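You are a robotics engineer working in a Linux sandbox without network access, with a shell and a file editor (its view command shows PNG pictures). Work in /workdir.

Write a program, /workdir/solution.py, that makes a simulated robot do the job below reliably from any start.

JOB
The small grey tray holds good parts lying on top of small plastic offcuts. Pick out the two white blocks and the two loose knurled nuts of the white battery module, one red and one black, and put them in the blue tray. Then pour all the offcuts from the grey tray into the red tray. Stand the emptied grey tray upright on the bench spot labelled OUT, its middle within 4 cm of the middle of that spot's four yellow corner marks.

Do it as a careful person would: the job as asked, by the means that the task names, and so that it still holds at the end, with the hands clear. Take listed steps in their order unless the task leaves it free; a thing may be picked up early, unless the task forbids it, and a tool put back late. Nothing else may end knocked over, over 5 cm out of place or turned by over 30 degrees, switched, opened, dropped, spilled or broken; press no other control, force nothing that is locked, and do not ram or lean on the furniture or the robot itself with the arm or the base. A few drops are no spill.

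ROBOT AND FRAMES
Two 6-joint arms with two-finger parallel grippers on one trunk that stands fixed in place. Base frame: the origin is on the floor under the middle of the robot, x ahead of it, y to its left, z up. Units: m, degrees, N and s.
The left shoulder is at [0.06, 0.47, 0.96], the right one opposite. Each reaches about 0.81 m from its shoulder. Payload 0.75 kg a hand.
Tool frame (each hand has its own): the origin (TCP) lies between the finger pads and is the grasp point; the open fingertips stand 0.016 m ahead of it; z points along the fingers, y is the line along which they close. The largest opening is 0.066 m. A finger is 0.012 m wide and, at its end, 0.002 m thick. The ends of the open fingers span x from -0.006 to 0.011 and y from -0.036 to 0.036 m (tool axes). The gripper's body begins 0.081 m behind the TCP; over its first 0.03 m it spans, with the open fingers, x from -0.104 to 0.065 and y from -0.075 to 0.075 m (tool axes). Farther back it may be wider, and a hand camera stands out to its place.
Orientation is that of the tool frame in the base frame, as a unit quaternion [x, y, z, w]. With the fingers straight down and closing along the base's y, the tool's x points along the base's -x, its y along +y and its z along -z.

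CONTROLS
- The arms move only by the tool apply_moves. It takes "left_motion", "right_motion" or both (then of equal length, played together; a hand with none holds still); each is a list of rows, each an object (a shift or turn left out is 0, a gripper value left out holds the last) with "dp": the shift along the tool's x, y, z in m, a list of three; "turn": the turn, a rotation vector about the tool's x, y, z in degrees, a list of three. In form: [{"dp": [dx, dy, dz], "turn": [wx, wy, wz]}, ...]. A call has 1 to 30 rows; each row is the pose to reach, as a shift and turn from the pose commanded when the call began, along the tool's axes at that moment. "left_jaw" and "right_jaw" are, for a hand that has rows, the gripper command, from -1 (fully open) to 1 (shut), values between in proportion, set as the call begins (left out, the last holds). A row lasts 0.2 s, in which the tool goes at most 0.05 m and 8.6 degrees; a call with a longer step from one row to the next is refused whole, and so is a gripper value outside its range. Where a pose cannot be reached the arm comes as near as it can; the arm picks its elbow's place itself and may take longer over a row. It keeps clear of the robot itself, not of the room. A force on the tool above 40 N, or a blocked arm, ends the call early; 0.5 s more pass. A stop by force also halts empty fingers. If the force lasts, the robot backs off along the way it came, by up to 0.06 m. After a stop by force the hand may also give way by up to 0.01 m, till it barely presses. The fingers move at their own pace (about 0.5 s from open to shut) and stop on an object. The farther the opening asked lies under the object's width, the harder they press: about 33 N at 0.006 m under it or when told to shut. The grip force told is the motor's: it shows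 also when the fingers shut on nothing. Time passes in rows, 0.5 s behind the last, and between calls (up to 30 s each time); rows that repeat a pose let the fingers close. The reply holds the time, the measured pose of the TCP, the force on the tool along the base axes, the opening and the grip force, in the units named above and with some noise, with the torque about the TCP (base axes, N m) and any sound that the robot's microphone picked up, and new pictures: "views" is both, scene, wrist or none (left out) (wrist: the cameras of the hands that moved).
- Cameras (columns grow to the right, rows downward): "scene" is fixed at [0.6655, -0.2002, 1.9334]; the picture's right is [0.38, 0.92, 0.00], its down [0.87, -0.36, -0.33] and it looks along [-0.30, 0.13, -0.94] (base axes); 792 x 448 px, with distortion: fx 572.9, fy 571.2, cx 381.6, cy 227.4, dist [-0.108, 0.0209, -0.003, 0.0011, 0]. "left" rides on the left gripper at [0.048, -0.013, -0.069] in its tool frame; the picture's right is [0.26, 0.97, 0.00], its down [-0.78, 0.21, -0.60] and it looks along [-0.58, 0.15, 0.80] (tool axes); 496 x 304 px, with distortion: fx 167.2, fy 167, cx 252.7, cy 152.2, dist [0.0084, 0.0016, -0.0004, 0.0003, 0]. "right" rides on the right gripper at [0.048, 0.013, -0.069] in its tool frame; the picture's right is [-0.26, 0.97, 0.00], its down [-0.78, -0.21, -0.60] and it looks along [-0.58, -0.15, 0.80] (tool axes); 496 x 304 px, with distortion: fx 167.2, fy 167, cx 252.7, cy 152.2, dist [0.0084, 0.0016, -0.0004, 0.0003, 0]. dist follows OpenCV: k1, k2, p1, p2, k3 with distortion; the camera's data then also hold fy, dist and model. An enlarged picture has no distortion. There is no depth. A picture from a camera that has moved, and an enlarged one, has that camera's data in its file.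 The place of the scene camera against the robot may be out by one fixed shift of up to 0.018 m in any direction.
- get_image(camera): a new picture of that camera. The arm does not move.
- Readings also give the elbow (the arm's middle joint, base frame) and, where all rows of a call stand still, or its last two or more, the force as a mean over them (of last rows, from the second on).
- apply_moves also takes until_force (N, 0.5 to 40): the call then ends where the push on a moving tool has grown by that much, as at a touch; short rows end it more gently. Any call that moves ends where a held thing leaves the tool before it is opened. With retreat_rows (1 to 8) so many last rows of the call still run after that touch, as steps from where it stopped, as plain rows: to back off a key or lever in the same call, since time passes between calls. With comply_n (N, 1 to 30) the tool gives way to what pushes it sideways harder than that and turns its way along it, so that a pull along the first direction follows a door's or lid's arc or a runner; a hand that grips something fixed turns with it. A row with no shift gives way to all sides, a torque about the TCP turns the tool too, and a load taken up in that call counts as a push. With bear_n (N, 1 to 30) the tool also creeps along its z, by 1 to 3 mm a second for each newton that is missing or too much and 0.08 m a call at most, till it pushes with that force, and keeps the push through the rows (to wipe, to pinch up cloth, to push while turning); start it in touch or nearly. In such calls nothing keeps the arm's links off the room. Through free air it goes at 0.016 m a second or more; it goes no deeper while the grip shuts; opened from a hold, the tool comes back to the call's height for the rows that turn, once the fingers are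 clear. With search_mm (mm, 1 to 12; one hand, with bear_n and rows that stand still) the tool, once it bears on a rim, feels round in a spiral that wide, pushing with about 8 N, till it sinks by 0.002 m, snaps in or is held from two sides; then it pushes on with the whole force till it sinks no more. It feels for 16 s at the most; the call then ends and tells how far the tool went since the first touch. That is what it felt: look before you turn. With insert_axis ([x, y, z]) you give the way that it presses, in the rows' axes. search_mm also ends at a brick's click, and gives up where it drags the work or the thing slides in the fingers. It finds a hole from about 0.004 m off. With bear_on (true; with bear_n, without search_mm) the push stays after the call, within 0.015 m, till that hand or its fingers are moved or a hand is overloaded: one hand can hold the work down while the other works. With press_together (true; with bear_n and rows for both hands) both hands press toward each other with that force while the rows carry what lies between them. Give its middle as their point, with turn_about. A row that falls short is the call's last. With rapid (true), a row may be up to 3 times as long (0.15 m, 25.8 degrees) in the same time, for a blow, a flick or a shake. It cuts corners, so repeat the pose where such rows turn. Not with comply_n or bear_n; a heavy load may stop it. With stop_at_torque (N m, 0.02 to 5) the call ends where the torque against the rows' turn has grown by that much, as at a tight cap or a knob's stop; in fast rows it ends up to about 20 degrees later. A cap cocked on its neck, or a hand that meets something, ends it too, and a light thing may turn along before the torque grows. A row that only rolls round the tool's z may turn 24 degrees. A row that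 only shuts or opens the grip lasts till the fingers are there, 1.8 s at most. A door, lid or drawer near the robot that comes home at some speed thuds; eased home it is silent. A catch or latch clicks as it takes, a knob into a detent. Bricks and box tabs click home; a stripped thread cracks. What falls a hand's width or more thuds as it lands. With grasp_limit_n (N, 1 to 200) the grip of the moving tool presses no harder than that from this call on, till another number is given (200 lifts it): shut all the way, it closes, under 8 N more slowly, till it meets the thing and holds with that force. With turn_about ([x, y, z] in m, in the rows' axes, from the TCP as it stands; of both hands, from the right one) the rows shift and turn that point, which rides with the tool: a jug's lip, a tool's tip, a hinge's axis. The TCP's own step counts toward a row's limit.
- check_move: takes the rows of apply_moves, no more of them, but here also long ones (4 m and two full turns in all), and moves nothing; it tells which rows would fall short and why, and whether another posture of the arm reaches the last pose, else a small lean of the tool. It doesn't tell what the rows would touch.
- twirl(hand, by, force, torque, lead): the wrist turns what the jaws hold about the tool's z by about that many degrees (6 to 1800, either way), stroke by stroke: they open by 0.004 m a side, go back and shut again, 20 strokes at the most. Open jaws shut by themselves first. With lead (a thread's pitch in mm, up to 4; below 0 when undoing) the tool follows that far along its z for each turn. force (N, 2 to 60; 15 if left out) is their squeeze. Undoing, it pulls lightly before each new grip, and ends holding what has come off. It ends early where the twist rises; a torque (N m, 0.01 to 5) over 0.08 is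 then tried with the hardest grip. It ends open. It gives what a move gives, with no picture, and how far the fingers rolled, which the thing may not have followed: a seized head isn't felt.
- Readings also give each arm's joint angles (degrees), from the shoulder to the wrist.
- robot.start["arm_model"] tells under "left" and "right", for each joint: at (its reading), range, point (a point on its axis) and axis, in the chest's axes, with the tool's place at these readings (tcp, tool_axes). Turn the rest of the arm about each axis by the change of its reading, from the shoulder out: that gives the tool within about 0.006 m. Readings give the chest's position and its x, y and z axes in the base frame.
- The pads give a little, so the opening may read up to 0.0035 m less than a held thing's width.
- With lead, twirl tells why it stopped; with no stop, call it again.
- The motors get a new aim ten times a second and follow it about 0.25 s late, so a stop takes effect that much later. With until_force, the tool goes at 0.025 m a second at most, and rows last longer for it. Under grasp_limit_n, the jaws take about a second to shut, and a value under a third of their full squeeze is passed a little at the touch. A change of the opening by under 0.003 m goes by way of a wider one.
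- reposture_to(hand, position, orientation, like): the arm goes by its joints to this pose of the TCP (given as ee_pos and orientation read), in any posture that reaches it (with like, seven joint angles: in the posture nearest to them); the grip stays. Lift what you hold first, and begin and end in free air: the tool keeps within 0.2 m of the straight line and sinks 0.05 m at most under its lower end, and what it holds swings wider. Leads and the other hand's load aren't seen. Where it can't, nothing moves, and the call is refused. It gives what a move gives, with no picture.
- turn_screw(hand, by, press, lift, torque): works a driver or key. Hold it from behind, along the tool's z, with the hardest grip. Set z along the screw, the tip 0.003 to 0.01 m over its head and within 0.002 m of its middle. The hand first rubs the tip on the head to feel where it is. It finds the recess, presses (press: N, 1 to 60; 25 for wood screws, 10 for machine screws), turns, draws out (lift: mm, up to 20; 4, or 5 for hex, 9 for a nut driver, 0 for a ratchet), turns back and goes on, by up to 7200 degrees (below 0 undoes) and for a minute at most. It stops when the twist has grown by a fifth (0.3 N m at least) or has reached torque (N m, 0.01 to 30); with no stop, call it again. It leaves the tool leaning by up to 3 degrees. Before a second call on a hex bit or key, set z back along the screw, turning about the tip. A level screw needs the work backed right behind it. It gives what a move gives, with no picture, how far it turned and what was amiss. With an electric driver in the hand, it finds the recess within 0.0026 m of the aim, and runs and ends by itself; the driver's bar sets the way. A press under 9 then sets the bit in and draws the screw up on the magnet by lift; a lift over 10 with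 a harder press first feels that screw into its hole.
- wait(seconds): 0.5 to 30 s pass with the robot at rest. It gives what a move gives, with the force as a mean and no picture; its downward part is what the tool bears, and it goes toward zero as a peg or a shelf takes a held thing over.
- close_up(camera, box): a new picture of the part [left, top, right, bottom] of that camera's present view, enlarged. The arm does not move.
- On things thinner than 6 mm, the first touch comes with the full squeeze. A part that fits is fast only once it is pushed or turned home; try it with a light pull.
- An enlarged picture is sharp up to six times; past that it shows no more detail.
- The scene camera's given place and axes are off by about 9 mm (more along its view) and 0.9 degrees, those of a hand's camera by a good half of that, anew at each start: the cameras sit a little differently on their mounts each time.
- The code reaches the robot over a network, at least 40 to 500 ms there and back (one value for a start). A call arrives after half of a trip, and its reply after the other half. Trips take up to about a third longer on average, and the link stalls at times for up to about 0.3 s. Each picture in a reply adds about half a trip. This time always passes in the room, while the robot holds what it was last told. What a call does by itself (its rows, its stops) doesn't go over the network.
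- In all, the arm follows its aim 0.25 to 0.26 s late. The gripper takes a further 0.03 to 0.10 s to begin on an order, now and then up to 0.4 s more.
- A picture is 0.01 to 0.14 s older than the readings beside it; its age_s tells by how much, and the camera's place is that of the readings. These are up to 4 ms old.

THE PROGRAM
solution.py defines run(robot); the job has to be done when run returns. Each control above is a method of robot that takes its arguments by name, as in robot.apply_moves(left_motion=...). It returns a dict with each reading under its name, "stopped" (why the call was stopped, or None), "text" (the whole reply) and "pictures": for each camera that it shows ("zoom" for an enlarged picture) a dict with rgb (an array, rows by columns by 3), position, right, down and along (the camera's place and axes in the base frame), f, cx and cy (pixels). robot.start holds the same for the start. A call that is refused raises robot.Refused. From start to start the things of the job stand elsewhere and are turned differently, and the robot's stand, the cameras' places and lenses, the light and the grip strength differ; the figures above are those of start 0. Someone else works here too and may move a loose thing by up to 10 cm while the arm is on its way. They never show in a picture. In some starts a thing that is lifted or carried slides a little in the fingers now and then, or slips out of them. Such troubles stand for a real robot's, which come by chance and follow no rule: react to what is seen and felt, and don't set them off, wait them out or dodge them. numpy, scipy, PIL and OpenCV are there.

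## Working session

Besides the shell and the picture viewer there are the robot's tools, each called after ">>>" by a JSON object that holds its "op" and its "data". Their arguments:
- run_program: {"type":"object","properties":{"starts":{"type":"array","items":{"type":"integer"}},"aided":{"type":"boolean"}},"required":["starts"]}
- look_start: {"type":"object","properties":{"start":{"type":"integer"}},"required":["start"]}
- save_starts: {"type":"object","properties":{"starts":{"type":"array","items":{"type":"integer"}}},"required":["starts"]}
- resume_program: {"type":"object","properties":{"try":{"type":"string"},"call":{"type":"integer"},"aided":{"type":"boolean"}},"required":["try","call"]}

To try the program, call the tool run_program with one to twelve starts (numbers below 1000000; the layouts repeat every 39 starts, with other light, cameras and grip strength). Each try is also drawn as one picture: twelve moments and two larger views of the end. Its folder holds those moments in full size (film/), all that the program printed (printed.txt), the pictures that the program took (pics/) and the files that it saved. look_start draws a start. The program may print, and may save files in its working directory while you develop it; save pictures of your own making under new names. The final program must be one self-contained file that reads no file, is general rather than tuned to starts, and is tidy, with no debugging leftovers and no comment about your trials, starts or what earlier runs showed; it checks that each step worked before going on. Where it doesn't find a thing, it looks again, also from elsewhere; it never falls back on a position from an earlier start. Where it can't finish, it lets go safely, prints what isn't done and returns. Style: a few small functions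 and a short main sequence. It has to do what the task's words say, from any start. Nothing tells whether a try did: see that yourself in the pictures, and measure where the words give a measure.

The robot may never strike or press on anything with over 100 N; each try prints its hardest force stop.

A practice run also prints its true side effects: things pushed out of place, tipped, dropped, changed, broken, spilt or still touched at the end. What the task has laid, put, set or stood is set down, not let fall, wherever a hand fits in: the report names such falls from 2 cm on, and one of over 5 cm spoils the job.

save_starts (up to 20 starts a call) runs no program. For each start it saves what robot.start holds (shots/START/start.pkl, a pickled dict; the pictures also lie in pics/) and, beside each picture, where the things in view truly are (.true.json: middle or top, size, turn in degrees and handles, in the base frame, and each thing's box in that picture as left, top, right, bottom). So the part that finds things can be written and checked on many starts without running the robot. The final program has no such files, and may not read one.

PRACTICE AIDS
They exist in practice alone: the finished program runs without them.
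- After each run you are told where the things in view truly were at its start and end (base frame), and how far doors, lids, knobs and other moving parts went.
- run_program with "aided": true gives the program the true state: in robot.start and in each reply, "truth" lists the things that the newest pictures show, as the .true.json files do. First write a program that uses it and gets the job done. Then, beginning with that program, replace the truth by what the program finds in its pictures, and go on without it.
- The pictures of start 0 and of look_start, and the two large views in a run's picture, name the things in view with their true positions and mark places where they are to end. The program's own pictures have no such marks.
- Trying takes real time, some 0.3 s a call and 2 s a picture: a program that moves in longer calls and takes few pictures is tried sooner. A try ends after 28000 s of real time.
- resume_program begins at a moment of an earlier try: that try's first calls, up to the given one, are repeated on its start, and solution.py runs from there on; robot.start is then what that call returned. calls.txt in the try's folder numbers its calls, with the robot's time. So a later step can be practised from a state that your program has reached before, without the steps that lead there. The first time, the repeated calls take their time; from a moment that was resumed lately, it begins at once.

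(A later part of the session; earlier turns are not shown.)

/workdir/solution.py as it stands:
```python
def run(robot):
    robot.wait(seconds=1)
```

>>> {"op": "resume_program", "data": {"try": "016_start53", "call": 86}}

```text
start 53: the program ran to its end; ended at 143 s after 1 calls; force stops 1, the hardest at 40 N; side effects: module/black nut tipped; picture: runs/020_start53/film.png
truly, at the start (base frame, m): spacer block middle [0.42, 0.066, 0.9], turned 90.0 degrees; busbar tray top [0.414, -0.179, 0.884], turned 124.0 degrees; spacer block middle [0.42, 0.135, 0.898], turned 89.0 degrees; knurled terminal nut middle [0.436, 0.098, 0.894], turned 89.0 degrees; knurled terminal nut middle [0.404, 0.099, 0.894], turned 92.0 degrees; scrap tray middle [0.42, 0.1, 0.9], turned 90.0 degrees; reject tray middle [0.445, 0.418, 0.9], turned -92.0 degrees; plastic offcut middle [0.435, 0.075, 0.887], turned 90.0 degrees; plastic offcut middle [0.435, 0.12, 0.887], turned 110.0 degrees; plastic offcut middle [0.405, 0.075, 0.887], turned 130.0 degrees; plastic offcut middle [0.405, 0.12, 0.887], turned 150.0 degrees; outfeed spot top [0.64, 0.13, 0.88], turned 90.0 degrees; sponge middle [0.6, -0.375, 0.896]; busbar tray middle [0.414, -0.179, 0.89], turned 124.0 degrees; knurled terminal nut middle [0.604, 0.4, 0.946], turned -87.0 degrees
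truly, at the end (base frame, m): spacer block middle [0.418, -0.128, 0.894], turned 123.0 degrees; busbar tray top [0.414, -0.179, 0.884], turned 124.0 degrees; spacer block middle [0.39, -0.17, 0.893], turned 119.0 degrees; knurled terminal nut middle [0.368, -0.118, 0.891], turned 34.0 degrees; knurled terminal nut middle [0.397, 0.14, 0.891], turned -138.0 degrees; scrap tray middle [0.42, 0.101, 0.9], turned 90.0 degrees; reject tray middle [0.445, 0.418, 0.9], turned -92.0 degrees; plastic offcut middle [0.404, 0.074, 0.887], turned 129.0 degrees; plastic offcut middle [0.405, 0.115, 0.887], turned 150.0 degrees; outfeed spot top [0.64, 0.13, 0.88], turned 90.0 degrees; busbar tray middle [0.414, -0.179, 0.89], turned 124.0 degrees; knurled terminal nut middle [0.604, 0.4, 0.946], turned -87.0 degrees; battery module middle [0.714, -0.113, 0.913], turned 97.0 degrees; battery module middle [0.6, 0.47, 0.913], turned -87.0 degrees; test button middle [0.776, 0.307, 0.93], slid to -0.0 (shut 0.0, open 0.003)
truly, parts that move: test button slides from 0 (shut) to 3 (open) mm: -0 at the start, -0 to -0 on the way, -0 at the end; probe switch turns from 0 (shut) to 90 (open) degrees: 0 at the start, 0 to 0 on the way, 0 at the end; emergency stop button slides from 0 (shut) to 8 (open) mm: 0 at the start, 0 to 0 on the way, 0 at the end
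```

>>> {"op": "resume_program", "data": {"try": "015_start50", "call": 61}}

```text
start 50: the program ran to its end; ended at 103 s after 1 calls; force stops 0; side effects: knurled terminal nut was let fall 4 cm into its place; picture: runs/021_start50/film.png
truly, at the start (base frame, m): spacer block middle [0.42, 0.066, 0.9], turned 90.0 degrees; busbar tray top [0.438, -0.185, 0.884], turned 95.0 degrees; spacer block middle [0.42, 0.135, 0.898], turned 89.0 degrees; knurled terminal nut middle [0.436, 0.098, 0.894], turned 89.0 degrees; knurled terminal nut middle [0.404, 0.099, 0.894], turned 92.0 degrees; scrap tray middle [0.42, 0.1, 0.9], turned 90.0 degrees; reject tray middle [0.421, 0.364, 0.9], turned -102.0 degrees; plastic offcut middle [0.435, 0.075, 0.887], turned 90.0 degrees; plastic offcut middle [0.435, 0.12, 0.887], turned 110.0 degrees; plastic offcut middle [0.405, 0.075, 0.887], turned 130.0 degrees; plastic offcut middle [0.405, 0.12, 0.887], turned 150.0 degrees; outfeed spot top [0.64, 0.13, 0.88], turned 90.0 degrees; sponge middle [0.6, -0.375, 0.896]; busbar tray middle [0.438, -0.185, 0.89], turned 95.0 degrees; knurled terminal nut middle [0.604, 0.4, 0.946], turned -87.0 degrees
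truly, at the end (base frame, m): spacer block middle [0.469, -0.143, 0.894], turned 123.0 degrees; busbar tray top [0.438, -0.185, 0.884], turned 95.0 degrees; spacer block middle [0.418, -0.161, 0.893], turned 122.0 degrees; knurled terminal nut middle [0.458, 0.023, 0.892], turned 125.0 degrees; knurled terminal nut middle [0.404, 0.099, 0.894], turned 92.0 degrees; scrap tray middle [0.42, 0.101, 0.9], turned 90.0 degrees; reject tray middle [0.421, 0.364, 0.9], turned -102.0 degrees; plastic offcut middle [0.435, 0.076, 0.887], turned 85.0 degrees; plastic offcut middle [0.435, 0.119, 0.887], turned 110.0 degrees; plastic offcut middle [0.405, 0.075, 0.887], turned 130.0 degrees; plastic offcut middle [0.404, 0.12, 0.887], turned 151.0 degrees; outfeed spot top [0.64, 0.13, 0.88], turned 90.0 degrees; busbar tray middle [0.438, -0.185, 0.89], turned 95.0 degrees; battery module middle [0.689, -0.132, 0.913], turned 84.0 degrees; sponge middle [0.6, -0.375, 0.896]; hex key middle [0.73, -0.36, 0.882], turned 110.0 degrees
truly, parts that move: test button slides from 0 (shut) to 3 (open) mm: -0 at the start, -0 to -0 on the way, -0 at the end; probe switch turns from 0 (shut) to 90 (open) degrees: 0 at the start, 0 to 0 on the way, 0 at the end
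```

```bash
cd /workdir; cat dev/build.sh; wc dev/main.py; sed -n 1,420p dev/main.py
```

```text
cd /workdir; if [ "$1" = final ]; then cp dev/main.py solution.py; else cat dev/main.py dev/tail.py > solution.py; fi; python -c "import ast;ast.parse(open('/workdir/solution.py').read())"
 1193  7463 60314 dev/main.py
"""Sort the good parts into the blue tray, pour the offcuts into the red one, stand the grey one on OUT.

Lengths are in metres, angles in degrees, poses are 4 x 4 matrices in the base frame.
"""
from collections import Counter
from itertools import product

import cv2
import numpy as np
from scipy.spatial.transform import Rotation

BENCH, FLOOR, WALL = 0.88, 0.884, 0.003
CLUTTER_TOP = BENCH + 0.08
UP = np.array([0.0, 0.0, 1.0])
SIZES = {"grey": (0.12, 0.075, 0.04), "blue": (0.22, 0.15, 0.02), "red": (0.28, 0.17, 0.04),
         "block": (0.038, 0.026, 0.02), "red nut": (0.023, 0.023, 0.014),
         "black nut": (0.023, 0.023, 0.014)}
VIEW_FROM = {"grey": 0.175, "blue": 0.3, "red": 0.35}
TRAY_AREA = (0.48, 0), (0.28, 0.7)
GOOD_PARTS = Counter({"block": 2, "red nut": 1, "black nut": 1})
# The least contrast that a part shows in the grey tray, in the blue one and on the bench.
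CONTRASTS = {"block": (0.65, 0.65, 0.1), "red nut": (0.3, 0.25, 0.25), "black nut": (None, 0.4, 0.35)}

UPPER_ARM, FOREARM, HAND, ELBOW_BEND, JAW = 0.3059, 0.3, 0.2, 11.25, 0.066
# The joint ranges in use; the wrist's bend is kept away from straight.
LIMITS = np.array([[-165, -96, 30, -165, 20, -165], [165, 62, 164, 165, 118, 165]])
EASY_ELBOW = 42
SLACK = np.array([[4, 3, 6, 4, 8, 4], [4, 3, 6, 4, 3, 4]])
# How far friction and weight leave each joint from its aim after it has moved down or up its range.
LAG = np.array([[0.15, 2.5, 1.0, 0.1, 0.1, 0.25], [-0.15, 0.25, 0.15, -0.1, -0.35, -0.2]])
# Outer points of the hand behind the fingers, in the tool frame: camera, rail, bracket and wrist.
BODY = np.array([(x, y * side, z) for side in (-1, -0.5, 0, 0.5, 1) for x, y, z in (
    (0.05, 0.03, -0.064), (0.066, 0.03, -0.08), (0.066, 0.03, -0.095), (0.066, 0.03, -0.11),
    (0.025, 0.075, -0.075), (-0.025, 0.075, -0.075), (0.025, 0.075, -0.11), (-0.025, 0.075, -0.11),
    (-0.104, 0.045, -0.09), (-0.13, 0.045, -0.115), (-0.12, 0.045, -0.15),
    (0.045, 0.045, -0.2), (-0.045, 0.045, -0.2), (0.045, 0.045, -0.24), (-0.045, 0.045, -0.24))])
PAD = np.array([0.0033, 0.0, 0.016])
PINCH_OPENING, RELEASE = 0.018, 0.011


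class Trouble(Exception):
    """A step did not work out."""


# ---------------------------------------------------------------- geometry

def turn(axis, angle):
    return cv2.Rodrigues(np.radians(angle) * np.asarray(axis, float))[0]


def spin(angle):
    return turn(UP, angle)


def pitch(angle):
    return turn((0, 1, 0), angle)


def aim(heading, tilt=0, roll=0):
    """Tool axes with the fingers tilted from straight down towards a heading."""
    return spin(heading) @ pitch(180 - tilt) @ spin(roll)


def bearing(vector):
    return np.degrees(np.arctan2(vector[1], vector[0]))


def apart(a, b):
    """The distance between places, seen from above."""
    return np.linalg.norm((a - b)[..., :2], axis=-1)


def wrap(angle, period=360):
    return (angle + period / 2) % period - period / 2


def pose(place, axes):
    return np.vstack([np.column_stack([axes, place]), [0, 0, 0, 1]])


def raised(frame, height):
    return pose(frame[:3, 3] + UP * height, frame[:3, :3])


def moved(frame, points):
    return points @ frame[:3, :3].T + frame[:3, 3]


def difference(a, b):
    """The shift and turn from pose a to pose b, along a's axes."""
    step = np.linalg.inv(a) @ b
    return step[:3, 3], Rotation.from_matrix(step[:3, :3]).as_rotvec(degrees=True)


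def straight(poses, step, angle):
    """Evenly spaced poses along straight lines through the given ones, without the first."""
    path = []
    for a, b in zip(poses, poses[1:]):
        shift, twist = difference(a, b)
        count = int(max(np.linalg.norm(shift) / step, np.linalg.norm(twist) / angle)) + 1
        path += [a @ pose(shift * s, turn(twist, s)) for s in np.arange(1, count + 1) / count]
    return path


def finger_point(side, opening, back, front, outer):
    """A corner of a finger's cross-section, this far back from its tip."""
    return (0.0081 + 0.209 * back if front else -0.0015 - 0.363 * back,
            side * (opening / 2 + (0.0027 + 0.411 * back if outer else 0.1 * back)), 0.016 - back)


def fingers(opening, sides=(1, -1)):
    return np.array([finger_point(side, opening, back, front, outer) for side, back, front, outer
                     in product(sides, np.arange(0, 0.062, 0.003), (0, 1), (0, 1))])


class Box:
    """A tray or a part."""

    def __init__(self, kind, place, yaw, foot=BENCH):
        self.kind, self.size, self.yaw = kind, SIZES[kind], yaw
        self.place = np.array([place[0], place[1], foot])
        self.frame = pose(self.place, spin(yaw))
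        self.top = foot + self.size[2]
        self.name = kind if kind in GOOD_PARTS else f"{kind} tray"

    def outside(self, points):
        """How far points lie outside the box, seen from above; negative inside."""
        local = np.abs((points - self.place) @ self.frame[:3, :2]) - np.divide(self.size[:2], 2)
        return local.max(-1) if "nut" not in self.kind else \
            np.linalg.norm((points - self.place)[..., :2], axis=-1) - self.size[0] / 2

    def hull(self):
        """Points on its outer surface, with rounded corners and edges, in its own frame."""
        (length, width, height), radius = self.size, 0.005
        rings = ((0.0015, height), (0.0004, height - 0.0004), (0, height - 0.0015), (0, 0.0015), (0.0015, 0))
        return np.array([(a * (length / 2 - radius + (radius - inset) * np.cos(angle)),
                          b * (width / 2 - radius + (radius - inset) * np.sin(angle)), z)
                         for a, b, angle, (inset, z)
                         in product((1, -1), (1, -1), np.radians([0, 30, 60, 90]), rings)])

    def corners(self):
        points = np.array(list(product((-0.5, 0, 0.5), (-0.5, 0, 0.5), (0, 1))))
        points[points[:, :2].all(1), :2] *= 0.71 if "nut" in self.kind else 1
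        return points * self.size


# ---------------------------------------------------------------- pictures

def sample(image, pixels):
    flat = pixels.reshape(len(pixels), -1, 2).astype("f4")
    values = cv2.remap(image, flat[..., 0], flat[..., 1], cv2.INTER_LINEAR, borderValue=(np.nan,) * 4)
    return values.reshape(pixels.shape[:-1] + image.shape[2:])


def grid(centre, half, step, z):
    xs, ys = [c + step * np.arange(-round(h / step), round(h / step) + 1)
              for c, h in zip(centre, np.broadcast_to(half, 2))]
    return np.stack(np.meshgrid(xs, ys, [z], indexing="ij"), -1)[:, :, 0]


def disc(width):
    return cv2.getStructuringElement(cv2.MORPH_ELLIPSE, (width, width))


def blurred(image, radius):
    return cv2.GaussianBlur(image, (0, 0), radius)


def peak_of(score):
    return np.unravel_index(score.argmax(), score.shape)


def camera_of(picture):
    return pose(picture["position"], np.transpose([picture[k] for k in ("right", "down", "along")]))


class View:
    """A picture, as white-balanced logarithms of its colours, and the pose of its camera."""

    def __init__(self, picture, camera):
        self.picture, self.camera = picture, camera
        self.log = np.log(blurred(picture["rgb"].astype("f4"), 0.8) + 8)
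        tints = (self.log - self.log.mean(2, keepdims=True))[::4, ::4].reshape(-1, 3)
        neutral = (abs(tints).max(1) < 0.2) & (self.log[::4, ::4, 1].ravel() > 4)
        self.log -= np.median(tints[neutral], 0) if neutral.any() else 0

    def pixels(self, points, camera=None):
        camera, lens = self.camera if camera is None else camera, self.picture
        ray = (points - camera[:3, 3]) @ camera[:3, :3]
        x, y = np.moveaxis(ray[..., :2] / np.maximum(ray[..., 2:], 1e-3), -1, 0)
        k1, k2, p1, p2, k3 = lens.get("dist", np.zeros(5))
        r = np.minimum(x * x + y * y, 4)
        gain = 1 + r * (k1 + r * (k2 + r * k3))
        u = x * gain + 2 * p1 * x * y + p2 * (r + 2 * x * x)
        v = y * gain + p1 * (r + 2 * y * y) + 2 * p2 * x * y
        return np.stack([lens["cx"] + lens["f"] * u, lens["cy"] + lens.get("fy", lens["f"]) * v], -1)

    def at(self, image, points):
        return sample(image, self.pixels(points))

    def hide(self, points, margin=7):
        """Blank out what the hull of these points covers."""
        mask = np.zeros(self.log.shape[:2], "u1")
        cv2.fillConvexPoly(mask, cv2.convexHull(self.pixels(points).clip(-9e3, 9e3).astype("i4")), 1)
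        self.log[cv2.dilate(mask, disc(margin)) > 0] = np.nan

    def cue(self, name):
        """An image that is high where the named colour is."""
        r, g, b = np.moveaxis(self.log, 2, 0)
        red, olive, dark = r - np.maximum(g, b), 0.3 * r + 0.7 * g - b, -self.log.max(2)
        olive = np.where((red > 0.25) | (b - r > 0.3), np.nan, olive)
        return {"red": red.clip(0, 0.8) * 2, "blue": np.minimum(b - r, 2 * (b - g) + 0.1).clip(0, 0.6) * 3,
                "grey": olive * 12 + dark * 1.2, "yellow": np.minimum(r, g) - b, "dark": dark, "olive": olive,
                "block": self.log.min(2), "red nut": red.clip(0, 0.17) * 3.5,
                "black nut": np.where(np.ptp(self.log, axis=2) > 0.5, -6, dark)}[name]

    def zoom_box(self, points):
        pixels, (rows, columns) = self.pixels(points), self.log.shape[:2]
        low = pixels.min(0).clip(0, (columns - 40, rows - 40))
        return [int(v) for v in (*low, *pixels.max(0).clip(low + 39, (columns - 1, rows - 1)))]


def side_contrasts(view, kind, centre, half, step, yaws):
    """For each yaw, side and place on a grid: how well the picture shows that side of a tray there."""
    size, cue = SIZES[kind], view.cue(kind)
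    pad = int(np.hypot(*size[:2]) / 2 / step) + 4
    places = grid(centre, half, step, BENCH)
    around = grid(centre, np.add(half, pad * step), step, BENCH)
    planes = [view.at(cue, around + UP * z) for z in (0, size[2])]

    def shifted(plane, shift):
        i, j = np.round(shift[:2] / step).astype(int) + pad
        return plane[i:i + places.shape[0], j:j + places.shape[1]]

    def contrast(yaw, side):
        out, along = spin(yaw + 90 * side).T[:2]
        depth, length = size[side % 2] / 2, size[1 - side % 2]
        spots = out * depth + np.outer(np.linspace(-0.42, 0.42, 5) * length, along)
        foot, rim = [np.mean([np.nan_to_num(shifted(plane, spot - 1.4 * step * out)
                                            - shifted(plane, spot + 1.4 * step * out)).clip(-1, 1)
                              for spot in spots], 0) for plane in planes]
        return np.where((view.camera[:3, 3] - places) @ out > depth, foot, rim)

    return np.array([[contrast(yaw, side) for side in range(4)] for yaw in yaws])


def find_tray(view, kind, centre, half, yaw=90, bonus=None):
    """The tray whose outline suits the view best, or None."""
    step = 0.004 if kind == "grey" else 0.006
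    places, yaws = grid(centre, half, step, BENCH), yaw + np.arange(-90, 90, 5)
    sides = side_contrasts(view, kind, centre, half, step, yaws)
    score = (sides.sum(1) + sides.min(1)) / 5
    peak = peak_of(score + (bonus(places) if bonus else 0))
    return Box(kind, places[peak[1:]], yaws[peak[0]]) if score[peak] > 0.3 else None


def red_speck_near(view, places):
    """A small bonus for places near a red thing of a nut's size."""
    red = np.nan_to_num(view.at(view.cue("red"), places + UP * 0.02))
    specks = cv2.morphologyEx(cv2.morphologyEx(red, cv2.MORPH_OPEN, disc(3)), cv2.MORPH_TOPHAT, disc(11))
    return 0.25 * cv2.dilate(specks.clip(0, 1), disc(23))


def find_spot(view, centre, half):
    """The middle of the four yellow corner marks that have the word OUT before them, or None."""
    places = grid(centre, np.add(half, (0.09, 0.13)), 0.002, BENCH)
    yellow, dark = [view.at(view.cue(name), places) for name in ("yellow", "dark")]
    yellow, dark = [cv2.morphologyEx(np.nan_to_num(image, nan=np.nanmedian(image)), cv2.MORPH_TOPHAT, disc(9))
                    for image in (yellow, dark)]
    marks, word = np.zeros((2, 91, 131), "f4")
    for a, b in product((1, -1), (1, -1)):
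        cv2.polylines(marks, [np.array([(56, 18), (56, 28), (46, 28)]) * (a, b) + (65, 45)], False, 1, 2)
    letters = np.zeros((60, 160), "u1")
    cv2.putText(letters, "OUT", (0, 55), cv2.FONT_HERSHEY_SIMPLEX, 2.5, 255, 10)
    x, y, w, h = cv2.boundingRect(letters)
    word[7:14, 55:75] = cv2.resize(letters[y:y + h, x:x + w], (20, 7), interpolation=cv2.INTER_AREA)[::-1, ::-1]
    word = blurred(word, 0.8)[3:18, 45:85]
    reading = cv2.dilate(cv2.matchTemplate(dark, word, cv2.TM_CCOEFF_NORMED), disc(7))
    corners = cv2.matchTemplate(yellow.clip(0, 0.25) / 0.25, marks / marks.sum(), cv2.TM_CCORR)
    reading = reading[3:, 45:][:corners.shape[0], :corners.shape[1]]
    i, j = peak_of(corners.clip(0, 0.3) + 0.3 * corners + reading)
    return places[i + 45, j + 65] if corners[i, j] > 0.12 and reading[i, j] > 0.45 else None


def slopes_of(image):
    """The gradient of an image as complex numbers, per pixel."""
    return np.nan_to_num(cv2.Sobel(image, -1, 1, 0) + 1j * cv2.Sobel(image, -1, 0, 1)) / 8


def roundness(image, radius):
    """For each pixel, how well the image's edges follow what is in view of a circle around it."""
    slopes, steps = slopes_of(image), np.arange(-radius - 3, radius + 4)
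    edges, spokes = slopes ** 2 / (abs(slopes) ** 2 + 0.02 ** 2), steps + 1j * steps[:, None]
    ring = np.exp(-0.5 * ((abs(spokes) - radius) / 0.7) ** 2)
    in_view = cv2.filter2D(cv2.erode(np.isfinite(image).astype("f4"), disc(3)), -1, ring / ring.sum())
    ring = ring / ring.sum() * np.exp(2j * np.angle(spokes))
    match = cv2.filter2D(edges.real, -1, ring.real) + cv2.filter2D(edges.imag, -1, ring.imag)
    return match / np.maximum(in_view, 0.6) * (in_view > 0.4) * np.isfinite(image)


def inside_view(view, image, places, tray):
    """The image at these places, blank where they are outside the tray or behind its walls."""
    values, eye = view.at(image, places), view.camera[:3, 3]
    if tray:
        mouth = eye + (places - eye) * (tray.top - eye[2]) / (places[0, 0, 2] - eye[2])
        values[(tray.outside(mouth) > -WALL - 0.001) | (tray.outside(places) > -WALL)] = np.nan
    return values


def find_black_nut(view, tray):
    """The black nut in the grey tray: as bluish as the dark offcuts, but with a round top or a ribbed side."""
    places = grid(tray.place, 0.07, 0.0007, FLOOR + 0.015)
    dark, olive = [inside_view(view, view.cue(name), places, tray) for name in ("dark", "olive")]
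    if np.isnan(olive).all():
        return []
    olive[dark < np.nanpercentile(dark, 65) - 0.65] = np.nan
    tint = blurred(np.where(np.isnan(dark), 1, np.nan_to_num((np.nanmedian(olive) - olive) / 0.04, nan=-1)), 2)
    top = roundness(dark, 16) + 0.67 * cv2.erode(tint, disc(25)).clip(None, 1)
    if top.max() > 1:
        return [Box("black nut", places[peak_of(top)], 0, FLOOR + 0.003)]
    ribs = cv2.medianBlur((abs(slopes_of(blurred(dark, 1.2))) * 2000).clip(0, 100).astype("u1"), 19)
    bulk = blurred((tint * np.isfinite(dark)).clip(0, 0.8), 7)
    side = cv2.dilate(ribs * bulk ** 2 * cv2.erode(tint, disc(19)).clip(0, 0.5), disc(15)) > 18
    return [Box("black nut", places[peak_of(bulk * side)], 0, FLOOR + 0.006)] if side.any() else []


def find_parts(view, kind, centre, half, tray=None):
    """The parts of one kind near a place, inside the tray if one is given: nuts by outline, blocks by top."""
    block, in_grey = kind == "block", tray is not None and tray.kind == "grey"
    if in_grey and kind == "black nut":
        return find_black_nut(view, tray)
    foot = BENCH if tray is None else FLOOR + in_grey * (0.005 if block else 0.003)
    places = grid(centre, half, 0.001, foot + SIZES[kind][2] * (1 if block else 0.5))
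    cue = inside_view(view, view.cue(kind), places, tray)
    if np.isnan(cue).all():
        return []
    cue = (cue - np.nanmedian(view.at(view.cue("dark"), places) if kind == "black nut" else cue)).clip(-0.3)
    sharpness = cv2.dilate(abs(slopes_of(cue)), disc(5))
    cue = cv2.morphologyEx(blurred(np.nan_to_num(cue), 1), cv2.MORPH_CLOSE, disc(7 if block else 3))
    if tray is None:
        cue = cv2.morphologyEx(cue, cv2.MORPH_TOPHAT, np.ones((47, 47), "u1"))
    cores = cv2.morphologyEx(cue, cv2.MORPH_OPEN, disc(17 if block else 11))
    peaks = cv2.dilate(cores, np.ones((41, 41), "u1"))
    least = CONTRASTS[kind][0 if in_grey else 1 if tray else 2]
    mask = cores > np.maximum(least, np.maximum(0.6 * peaks, (peaks - 0.16) * block))
    parts = []
    for outline in cv2.findContours(mask.astype("u1"), cv2.RETR_EXTERNAL, cv2.CHAIN_APPROX_NONE)[0]:
        blob, (_, (across, along), angle) = cv2.moments(outline), cv2.minAreaRect(outline)
        sharp = np.percentile(sharpness[outline[:, 0, 1], outline[:, 0, 0]], 50) > 0.045
        if sharp and 0.4 < blob["m00"] * 1e-6 / np.prod(SIZES[kind][:2]) < 2.2:
            place = places[0, 0, :2] + np.array([blob["m01"], blob["m10"]]) / blob["m00"] * 0.001
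            strength = blob["m00"] * peaks[tuple(outline[0, 0, ::-1])]
            parts.append((strength, Box(kind, place, -angle + 90 * (across > along), foot)))
    return [part for _, part in sorted(parts, key=lambda part: -part[0])]


def is_littered(view, tray):
    """Whether a tray's floor shows a small thing: sharp edges that run two ways close together."""
    floor = inside_view(view, view.cue("dark"), grid(tray.place, 0.07, 0.001, FLOOR + 0.003), tray)
    slopes = slopes_of(floor) * cv2.erode(np.isfinite(floor).astype("u1"), disc(13))
    edges = np.exp(2j * np.angle(slopes)) * (abs(slopes) > 0.05)
    count, *directions = [cv2.boxFilter(a, -1, (25, 25), normalize=False) for a in (abs(edges), edges.real, edges.imag)]
    return (count - np.hypot(*directions)).max() > 50


def edge_offsets(image, segments, reach):
    """Across each segment, where the image falls most steeply: normals, distances and strengths."""
    along = segments[:, 1] - segments[:, 0]
    normals = along[:, ::-1] * (1, -1) / (np.linalg.norm(along, axis=1, keepdims=True) + 1e-9)
    span = max(1, round(reach / 2)) + 1
    steps = np.arange(-3 * reach - span, 3 * reach + span + 1) / 2
    points = (segments[:, 0, None, None] + np.linspace(0.1, 0.9, 5)[:, None, None] * along[:, None, None]
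              + steps[:, None] * normals[:, None, None])
    profile = sample(image, points).mean(1)
    fall, steps = np.nan_to_num(profile[:, :-2 * span] - profile[:, 2 * span:]), steps[span:-span]
    peak = (fall * np.exp(-0.5 * (steps / reach) ** 2))[:, 1:-1].argmax(1) + 1
    a, b, c = [fall[np.arange(len(peak)), peak + k] for k in (-1, 0, 1)]
    fine = np.clip(0.25 * (a - c) / np.minimum(a - 2 * b + c, -1e-6), -0.5, 0.5)
    seen = np.isfinite(profile[:, len(steps) // 2:][:, :2 * span + 1]).all(1)
    return normals, steps[peak] + fine, np.where(seen, b, np.nan)


def fit_edges(image, model, start, information, reaches, least):
    """Adjust a model's parameters till its edges lie on the image's.

    model(x) gives a function from parameters near x to segments in pixels. Returns the parameters,
    their information matrix, and which segments matched and which were in view.
    """
    x = np.array(start, float)
    for reach in reaches:
        edges = model(x)
        middles = edges(x).mean(1)
        normals, offsets, strength = edge_offsets(image, edges(x), reach)
        slopes = np.transpose([((edges(x + nudge).mean(1) - middles) * normals).sum(1) * 1e5
                               for nudge in np.eye(len(x)) * 1e-5])
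        trust = np.where(strength > least, np.minimum(strength / least / 2, 1), 0) ** 2
        change = np.zeros(len(x))
        for _ in range(4):
            weights = trust / (max(0.5, reach / 4) ** 2 + (offsets - slopes @ change) ** 2)
            total = slopes.T @ (weights[:, None] * slopes) + information
            change = np.linalg.solve(total, slopes.T @ (weights * offsets) - information @ (x - start))
        x += change
    matched = (trust > 0) & (abs(offsets - slopes @ change) < 0.7 * reach)
    return x, total, matched, np.isfinite(strength)


def silhouette(points, eye, count=80):
    """Segments in space along the outline of a convex body as an eye sees it."""
    gaze = points.mean(0) - eye
    rays = (points - eye) @ aim(bearing(gaze), np.degrees(np.arctan2(np.hypot(*gaze[:2]), -gaze[2])))
    flat = (rays[:, :2] / rays[:, 2:]).astype("f4")
    ring = cv2.convexHull(flat, returnPoints=False)[:, 0]
    ring = np.r_[ring, ring[0]]
    way = np.r_[0, np.linalg.norm(np.diff(flat[ring], axis=0), axis=1).cumsum()]
    weighted = np.c_[points[ring], np.ones(len(ring))] / rays[ring, 2:]
    spread = np.transpose([np.interp(np.linspace(0, way[-1], count + 1), way, c) for c in weighted.T])
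    spread = spread[:, :3] / spread[:, 3:]
    return np.stack([spread[:-1], spread[1:]], 1)
```

```bash
cd /workdir; sed -n 420,820p dev/main.py
```

```text
def fit_mount(view, opening):
    """The hand camera's pose in the tool frame, from the fingers' outline in its view."""
    segments = []
    for side in (1, -1):
        corner = lambda *which: finger_point(side, opening, *which)
        for line in (np.linspace(corner(0.035, 1, 1), corner(0.002, 1, 1), 7),
                     np.linspace(corner(0, 1, 0), corner(0, 0, 0), 5)[1:4],
                     np.linspace(corner(0.002, 0, 0), corner(0.035, 0, 0), 7)):
            segments.append(np.stack([line[:-1], line[1:]][::-side], 1))
    segments, dark = np.concatenate(segments), view.cue("dark")
    shifts = np.array(list(product(np.arange(-0.018, 0.0181, 0.0015), repeat=3)))
    ends = view.pixels(segments - shifts[:, None, None])
    out = (ends[:, :, 1] - ends[:, :, 0])[..., ::-1] * (1, -1)
    out *= 3 / np.linalg.norm(out, axis=-1, keepdims=True)
    score = np.nan_to_num(sample(dark, ends.mean(2) - out) - sample(dark, ends.mean(2) + out)).clip(-0.5, 0.7)
    mount = lambda x: pose(view.camera[:3, 3] + x[:3], turn(x[3:], 1) @ view.camera[:3, :3])
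    x, _, matched, _ = fit_edges(dark, lambda _: lambda x: view.pixels(segments, mount(x)),
                                 np.r_[shifts[score.mean(1).argmax()], 0, 0, 0],
                                 np.diag(np.repeat([0.02, 0.5], 3) ** -2.0), (5, 3, 2, 2, 2), 0.08)
    return mount(x) if matched.mean() > 0.6 else None


# ---------------------------------------------------------------- the arm

class Arm:
    """One arm, moved to true poses: it allows for its joints' lag and for errors in their readings."""

    def __init__(self, robot, side):
        self.robot, self.side, self.sign = robot, side, 1 if side == "left" else -1
        self.shoulder = np.array([0.06, 0.47 * self.sign, 0.96])
        self.mirror = np.array([-self.sign, 1, 1, -self.sign, 1, -self.sign])
        self.offsets, self.doubt = np.zeros(6), None
        self.lag, self.way = LAG.copy(), np.ones(6, int)
        self.rest = pose(self.shoulder + (0.19, 0.15 * self.sign, 0.19), aim(38 * self.sign))
        self.mount = self.aimed = None
        # The thing in the fingers as it lay when gripped, its pose and points in the tool frame, its width.
        self.held = self.hold = self.load = self.width = None
        self.note(robot.start)

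    def forward(self, q):
        upper, lower = [spin(q[0]) @ pitch(a) for a in (q[1] + ELBOW_BEND, q[1] + q[2])]
        axes = lower @ spin(q[3]) @ pitch(q[4]) @ spin(q[5])
        return pose(self.shoulder + UPPER_ARM * upper[:, 2] + FOREARM * lower[:, 2] + HAND * axes[:, 2], axes)

    def inverse(self, tool, like=(0, 0, 0, 0, 60, 0)):
        wrist = tool[:3, 3] - HAND * tool[:3, 2] - self.shoulder
        span, like = np.linalg.norm(wrist), np.array(like[3:])
        angle = lambda a, b, c: np.degrees(np.arccos(np.clip((a * a + b * b - c * c) / (2 * a * b), -1, 1)))
        lean = np.degrees(np.arccos(wrist[2] / span)) - angle(UPPER_ARM, span, FOREARM)
        bend = 180 - angle(UPPER_ARM, FOREARM, span)
        rest = (spin(bearing(wrist)) @ pitch(lean + bend)).T @ tool[:3, :3]
        euler = np.array([bearing(rest[:, 2]), np.degrees(np.arccos(rest[2, 2].clip(-1, 1))),
                          bearing(rest[2] * (-1, 1, 0))])
        change = min(wrap(euler - like), wrap(euler * (1, -1, 1) + (180, 0, 180) - like),
                     key=lambda c: abs(c).sum())
        return np.r_[bearing(wrist), lean - ELBOW_BEND, bend + ELBOW_BEND, like + change]

    def trace(self, path, like=None, slack=0, jerk=30):
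        """The joint angles along a path, or None if it is out of reach or jerks the wrist round."""
        angles = []
        for tool in path:
            q = self.inverse(tool) if like is None else self.inverse(tool, like)
            if (q < LIMITS[0] - slack * SLACK[0]).any() or (q > LIMITS[1] + slack * SLACK[1]).any():
                return None
            if angles and abs(q - like).max() > jerk:
                return None
            angles.append(like := q)
        return angles

    def reaches(self, *poses):
        return all(self.trace([tool]) for tool in poses)

    def easiest(self, poses):
        """The first pose within reach that leaves the elbow well bent, else the last one within reach."""
        choice = None
        for tool in poses:
            if angles := self.trace([tool]):
                choice = tool
                if angles[0][2] > EASY_ELBOW:
                    break
        return choice

    def outward(self, place):
        return bearing(place - self.shoulder)

    def leaned(self, tool, angle):
        """A pose with its fingers swung towards the shoulder by an angle."""
        return pose(tool[:3, 3], turn(spin(self.outward(tool[:3, 3]))[:, 1], angle) @ tool[:3, :3])

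    def note(self, reply):
        self.reply, self.opening = reply, reply[f"{self.side}_width"]
        self.read = pose(reply[f"{self.side}_ee_pos"],
                         Rotation.from_quat(reply[f"{self.side}_orientation"]).as_matrix())
        self.joints = self.inverse(self.read, np.delete(reply[f"{self.side}_joint angles"], 2) * self.mirror)

    @property
    def angles(self):
        return self.joints + self.offsets

    @property
    def tool(self):
        return self.forward(self.angles)

    def jump(self, tool, like=None):
        """Go through free air by the joints; this also fixes the pose that later rows start from."""
        q = (self.inverse(tool) if like is None else self.inverse(tool, like)) - self.offsets
        self.way = (q > self.joints).astype(int)
        self.aimed = q - self.lag[self.way, range(6)]
        target = self.forward(self.aimed)
        try:
            self.note(self.robot.reposture_to(
                hand=self.side, position=target[:3, 3].tolist(),
                orientation=Rotation.from_matrix(target[:3, :3]).as_quat().tolist(),
                like=np.insert(self.aimed * self.mirror, 2, 0).tolist()))
        except self.robot.Refused as refusal:
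            self.aimed = self.joints - self.lag.mean(0)
            raise Trouble(f"the arm can't get there: {refusal}")

    def commands(self, path):
        """The aims that bring the lagging joints along a path of true joint angles."""
        extreme, aims = self.joints, []
        bias = (self.joints - self.aimed - self.lag[self.way, range(6)]).clip(-0.8, 0.8)
        for q in np.subtract(path, self.offsets):
            onward = (q - extreme) * (2 * self.way - 1)
            self.way = np.where(onward < -0.12, 1 - self.way, self.way)
            extreme = np.where((onward > 0) | (onward < -0.12), q, extreme)
            aims.append(q - self.lag[self.way, range(6)] - bias * np.exp(-abs(q - self.joints) / 10))
        return aims

    def play(self, path, opening=None):
        """Send commanded poses as rows, in as many calls as it takes. Tells whether all were played."""
        jaw = {} if opening is None else {f"{self.side}_jaw": 1 - 2 * min(opening, JAW) / JAW}
        for first in range(0, len(path), 16):
            start, rows = self.forward(self.aimed), path[first:first + 16]
            motion = [dict(zip(("dp", "turn"), (v.tolist() for v in difference(start, row)))) for row in rows]
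            self.note(self.robot.apply_moves(**{f"{self.side}_motion": motion}, **jaw))
            stopped, self.aimed = self.reply["stopped"], self.inverse(rows[-1], self.angles)
            if stopped:
                self.jump(raised(self.tool, 0.015), self.angles)
            if self.held and not self.holds():
                raise Trouble(f"the {self.held.name} has slipped out")
            if stopped:
                return False
        return True

    def move(self, *poses, opening=None, step=0.03, angle=6.5):
        for attempt in range(3):
            line = straight([self.tool, *poses], step / (1 + attempt), angle / (1 + attempt))
            path = self.trace(line, self.angles, slack=2, jerk=50)
            if path is None:
                raise Trouble("a move is out of reach")
            aims = [self.forward(q) for q in (self.aimed, *self.commands(path))]
            if self.play(straight(aims, 0.048, 7.2), opening):
                surprise = (self.joints - self.aimed - self.lag[self.way, range(6)]).clip(-0.8, 0.8)
                self.lag[self.way, range(6)] += 0.25 * surprise
                self.lag = self.lag.clip(LAG - 1.2, LAG + 1.2)
                return
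            # With the elbow nearly straight, friction alone can read as a stopping force.
            if self.angles[2] > EASY_ELBOW + 8:
                break
            poses = line[np.argmin([abs(q - self.angles).sum() for q in path]):]
        raise Trouble("a move was stopped")

    def lower(self, tool):
        """Come down on a pose slowly, taking out the last error just above it."""
        self.move(raised(tool, 0.007), step=0.012)
        if self.tool[2, 3] > tool[2, 3] + 0.019:
            raise Trouble("something is in the way of the fingers")
        self.move(tool, step=0.005)

    def grip(self, opening):
        if not self.play([self.forward(self.aimed)] * 2, opening):
            raise Trouble("the fingers were stopped")

    def grasp(self, thing, least, most):
        """Shut the fingers, and check by their opening that they hold the thing."""
        self.grip(0)
        if not least < self.opening < most:
            raise Trouble(f"the fingers have not closed on the {thing.name}")
        self.held, self.hold, self.width = thing, np.linalg.inv(self.tool) @ thing.frame, self.opening
        self.load = moved(self.hold, thing.corners())

    def holds(self):
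        return self.held is not None and self.opening > 0.5 * self.width

    def overlook(self, place, distance, heading):
        """Put the hand camera this far from a place, leaning the hand no more than reach asks for."""
        ahead = np.array([0.048 - 0.26 * distance, 0, 0.966 * distance - 0.069])
        tool = self.easiest(self.leaned(pose(place, aim(heading)), -lean) @ pose(-ahead, np.eye(3))
                            for lean in range(0, 61, 5))
        if tool is None:
            raise Trouble("the place is too far to look at")
        return tool

    def view(self, points=None):
        """A new picture from the hand, enlarged around the points if any, without fingers and load."""
        if points is None:
            picture = self.robot.get_image(camera=self.side)["pictures"][self.side]
        else:
            box = View(self.robot.start["pictures"][self.side], self.tool @ self.mount).zoom_box(points)
            picture = self.robot.close_up(camera=self.side, box=box)["pictures"]["zoom"]
        view = View(picture, self.tool @ self.mount)
        for own in (fingers(self.opening, [1]), fingers(self.opening, [-1]), self.load):
            if own is not None:
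                view.hide(moved(self.tool, own))
        return view

    def calibrate(self):
        """Find the camera's mount; the brighter of two views leaves only the fingers dark."""
        before = self.robot.start["pictures"][self.side]["rgb"]
        picture = self.robot.get_image(camera=self.side)["pictures"][self.side]
        given = np.linalg.inv(self.read) @ camera_of(picture)
        self.mount = fit_mount(View({**picture, "rgb": np.maximum(before, picture["rgb"])}, given), self.opening)
        if self.mount is None:
            raise Trouble("the fingers' outline is not clear in the hand camera")
        levers = np.transpose([self.forward(self.joints + d)[:3, 3] - self.read[:3, 3] for d in np.eye(6)])
        self.doubt = np.linalg.inv(np.eye(6) / 1.6 ** 2 + levers.T @ levers / 0.005 ** 2)

    def fit_tray(self, view, tray, leeway, reaches):
        """Fit the tray's place and the joints' offsets to its outline. Returns the tray or None."""
        hull = tray.hull()
        frame = lambda x: pose((*x[6:8], BENCH), spin(x[8]))
        camera = lambda x: np.linalg.inv(frame(x)) @ self.forward(self.joints + x[:6]) @ self.mount

        def model(near):
            segments = silhouette(hull, camera(near)[:3, 3])
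            return lambda x: view.pixels(segments, camera(x))

        information = np.diag(np.r_[np.zeros(6), (leeway * np.array([1, 1, 500])) ** -2])
        information[:6, :6] = np.linalg.inv(self.doubt + np.eye(6) * 0.12 ** 2)
        cue, least = ("olive", 0.008) if tray.kind == "grey" else (tray.kind, 0.2)
        x, information, matched, seen = fit_edges(view.cue(cue), model, np.r_[self.offsets, tray.place[:2], tray.yaw],
                                                  information, reaches, least)
        if matched.sum() < max(8, 0.65 * seen.sum()) or apart(x[6:8], tray.place[:2]) > 3 * leeway:
            return None
        self.offsets, self.doubt = x[:6], np.linalg.inv(information)[:6, :6]
        view.camera = self.tool @ self.mount
        return Box(tray.kind, x[6:8], x[8])


# ---------------------------------------------------------------- the bench

class Bench:
    """What is known of the things on the bench, and how much room they leave."""

    def __init__(self, robot):
        self.robot, self.shift = robot, np.zeros(3)
        self.trays, self.spot, self.clutter = {}, None, None
        self.sorted, self.dropped_at, self.taken, self.delivered = [], [], Counter(), Counter()
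        self.poured, self.setbacks = False, 0

    def view(self, points=None):
        """A new picture from the scene camera, enlarged around the points if any."""
        corrected = lambda picture: View(picture, pose(self.shift, np.eye(3)) @ camera_of(picture))
        if points is None:
            return corrected(self.robot.get_image(camera="scene")["pictures"]["scene"])
        box = corrected(self.robot.start["pictures"]["scene"]).zoom_box(points)
        return corrected(self.robot.close_up(camera="scene", box=box)["pictures"]["zoom"])

    def discover(self, view):
        """Search a whole view for the trays and the spot. Tells whether all are known now."""
        for kind in {"red", "blue", "grey"} - set(self.trays):
            bonus = (lambda places: red_speck_near(view, places)) if kind == "grey" else None
            if tray := find_tray(view, kind, *TRAY_AREA, bonus=bonus):
                self.trays[kind] = tray
        if self.spot is None:
            self.spot = find_spot(view, (0.6, 0), (0.25, 0.6))
        return len(self.trays) == 3 and self.spot is not None

    def look_for(self, kind):
        """Where the scene camera shows a tray now; the known tray itself if it has not left its place."""
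        old = self.trays[kind]
        near = lambda places: 0.1 * (apart(places, old.place) < 0.022) - 0.3 * apart(places, old.place)
        new = find_tray(self.view(), kind, *TRAY_AREA, old.yaw, near) or old
        return new if apart(new.place, old.place) > 0.022 or abs(new.yaw - old.yaw) > 12 else old

    def map_clutter(self, view):
        """Map the distance to the robot's base and to all large outlines beyond the trays."""
        places = grid((0.5, 0), (0.5, 1.0), 0.004, BENCH)
        for tray in self.trays.values():
            view.hide(moved(tray.frame, tray.corners()))
        image = view.at(view.log, places)
        unseen = cv2.dilate(np.isnan(image[..., 0]).astype("u1"), disc(7)) > 0
        edges = cv2.Canny((np.nan_to_num(image) * 45).astype("u1"), 14, 24) * ~unseen
        edges[places[..., 0] < np.mean([tray.place[0] for tray in self.trays.values()]) + 0.04] = 0
        edges[cv2.dilate((view.at(view.cue("yellow"), places) > 0.15).astype("u1"), disc(5)) > 0] = 0
        _, labels, stats, _ = cv2.connectedComponentsWithStats(cv2.dilate(edges, disc(5)))
        solid = (edges > 0) & (stats[labels, 2:4].max(-1) > 21) | (places[..., 0] < 0.17)
        self.clutter = cv2.distanceTransform((~solid).astype("u1"), cv2.DIST_L2, 5) * 0.004

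    def to_clutter(self, points):
        cells = np.round(((points - self.shift)[..., :2] - (0, -1.0)) / 0.004).astype(int).clip(0, (250, 500))
        return self.clutter[cells[..., 0], cells[..., 1]]

    def sorted_parts(self):
        blue = self.trays["blue"]
        return [Box(kind, moved(blue.frame, place), blue.yaw + yaw, FLOOR) for kind, place, yaw in self.sorted]

    def note_sorted(self, parts):
        blue = self.trays["blue"]
        self.sorted = [(part.kind, moved(np.linalg.inv(blue.frame), part.place), part.yaw - blue.yaw) for part in parts]

    def note_left(self, thing):
        """Note where the hand has left a thing, or lost it."""
        self.dropped_at.append(thing.place)
        if thing.kind == "grey":
            self.trays["grey"] = thing
        elif self.tray_at(thing.place) is self.trays["blue"]:
            self.note_sorted([*self.sorted_parts(), thing])

    def tray_at(self, place):
        return next((tray for tray in self.trays.values() if tray.outside(place) < 0), None)

    def room(self, tool, opening, boxes, within=None):
        """The least gap between the hand and the clutter or these boxes.

        The fingers may go into any tray; below its rim they must not leave the one that they are within.
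        """
        tips = fingers(opening)
        points = moved(tool, np.r_[tips, BODY])
        gaps = np.maximum(self.to_clutter(points), points[:, 2] - CLUTTER_TOP)
        for box in boxes:
            aside = box.outside(points)
            if box.kind not in GOOD_PARTS:
                inside = -aside[:len(tips)] - WALL
                aside[:len(tips)] = inside if box is within else np.maximum(aside[:len(tips)], inside)
            gaps = np.minimum(gaps, np.maximum(aside, points[:, 2] - box.top))
        return min(gaps[:len(tips)].min(), gaps[len(tips):].min() - 0.003)

    def flying(self, tool, load, margin=0.014):
        """The lowest pose above or below this one in which hand and load clear all that is under them."""
        points = moved(tool, np.r_[BODY, load])
        ground = np.where(self.to_clutter(points) < 0.02, CLUTTER_TOP, BENCH + 0.006)
        for box in (*self.trays.values(), *self.sorted_parts()):
            ground = np.maximum(ground, box.top * (box.outside(points) < 0.022))
        return raised(tool, (ground + margin - points[:, 2]).max())

    def route(self, path, load, extra):
        """These poses, raised into an arch that clears all between the first and the last by this much extra."""
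        heights = np.array([max(tool[2, 3], self.flying(tool, load)[2, 3] + extra) for tool in path])
        heights[[0, -1]] = path[0][2, 3], max(path[-1][2, 3], self.flying(path[-1], load)[2, 3])
        for _ in range(300):
            heights[1:-1] = np.maximum(heights[1:-1], (heights[2:] + heights[:-2]) / 2)
        return [raised(tool, height - tool[2, 3]) for tool, height in zip(path, heights)]


# ---------------------------------------------------------------- plans

def best(options):
    """The last item of the option whose first item, its cost, is least; None without options."""
    return min(options, key=lambda option: option[0], default=(None,))[-1]


def plan_grasp(bench, arm, part, others):
    """The pose, opening and width to take a part with; where room is short, the fingers may brush past."""
    block, tray, options = part.kind == "block", bench.tray_at(part.place), []
    # A hand that must lean to reach the blue tray grasps leaning, so that the part comes down flatter.
    lean = np.interp(apart(bench.trays["blue"].place, arm.shoulder), (0.6 if block else 0.7, 0.76), (0, 25))
    headings = part.yaw + np.arange(0, 360, 90) if block else bench.trays["grey"].yaw + np.arange(0, 360, 15)
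    for heading, tilt, off in product(headings, range(-30, 41, 10), (0, 0.004, -0.004)):
        axes, swing = aim(heading, tilt), abs(wrap(heading - arm.outward(part.place)))
        touch = part.place + spin(heading) @ (off, 0, 0.0115 if block else 0.0085)
        tool = pose(touch - axes @ (PAD - UP * 0.004), axes)
        if swing > 120 or not arm.reaches(tool, raised(tool, 0.05)):
            continue
        width = part.size[int(abs(wrap(heading - part.yaw, 180)) < 45)]
        for spare in (0.0025, 0.004, 0.0055, 0.007):
            room = min(spare, bench.room(tool, width + 2 * spare, [*bench.trays.values(), *others], tray))
            if room > -0.004:
                cost = -room - 0.1 * spare + 5e-5 * abs(tilt - lean) + 5e-6 * swing + 0.1 * width + 0.6 * abs(off)
                options.append((cost, (tool, width + 2 * spare, width)))
    return best(options)


def rest_at(bench, arm, place, others):
    """The most upright pose that rests the load at this place of the blue tray's floor, if there is room."""
    lowest = np.r_[arm.load, fingers(arm.opening)[:4] + UP * 0.002]
    leans = [aim(arm.outward(place), tilt) for tilt in range(0, 51, 5)]
    tools = [pose(place - axes @ arm.load.mean(0), axes) for axes in leans]
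    tool = arm.easiest(raised(tool, FLOOR + 0.002 - moved(tool, lowest)[:, 2].min()) for tool in tools)
    if tool is None or not arm.trace([raised(tool, 0.035)], slack=1):
        return None
    blue, load = bench.trays["blue"], moved(tool, arm.load)
    gaps = [-blue.outside(load).max() - WALL, *(part.outside(load).min() for part in others)]
    room = bench.room(tool, arm.opening + RELEASE, [*bench.trays.values(), *others], blue)
    return tool if min(gaps) > 0.005 and room > 0.002 else None


def pack(patches, shoulder):
    """As many of the (place, pose) patches as can take a part each, the outermost first."""
    middle, packed = np.mean([place for place, _ in patches], 0), []
    for place, tool in sorted(patches, key=lambda patch: -2 * apart(patch[0], shoulder) - apart(patch[0], middle)):
        if all(apart(place, other) > 0.042 for other, _ in packed):
            packed.append((place, tool))
    return packed


def plan_drop(bench, arm, to_come):
    """The pose that sets the load in the blue tray, as near at hand as leaves room for the parts to come."""
    blue, others = bench.trays["blue"], bench.sorted_parts()
```

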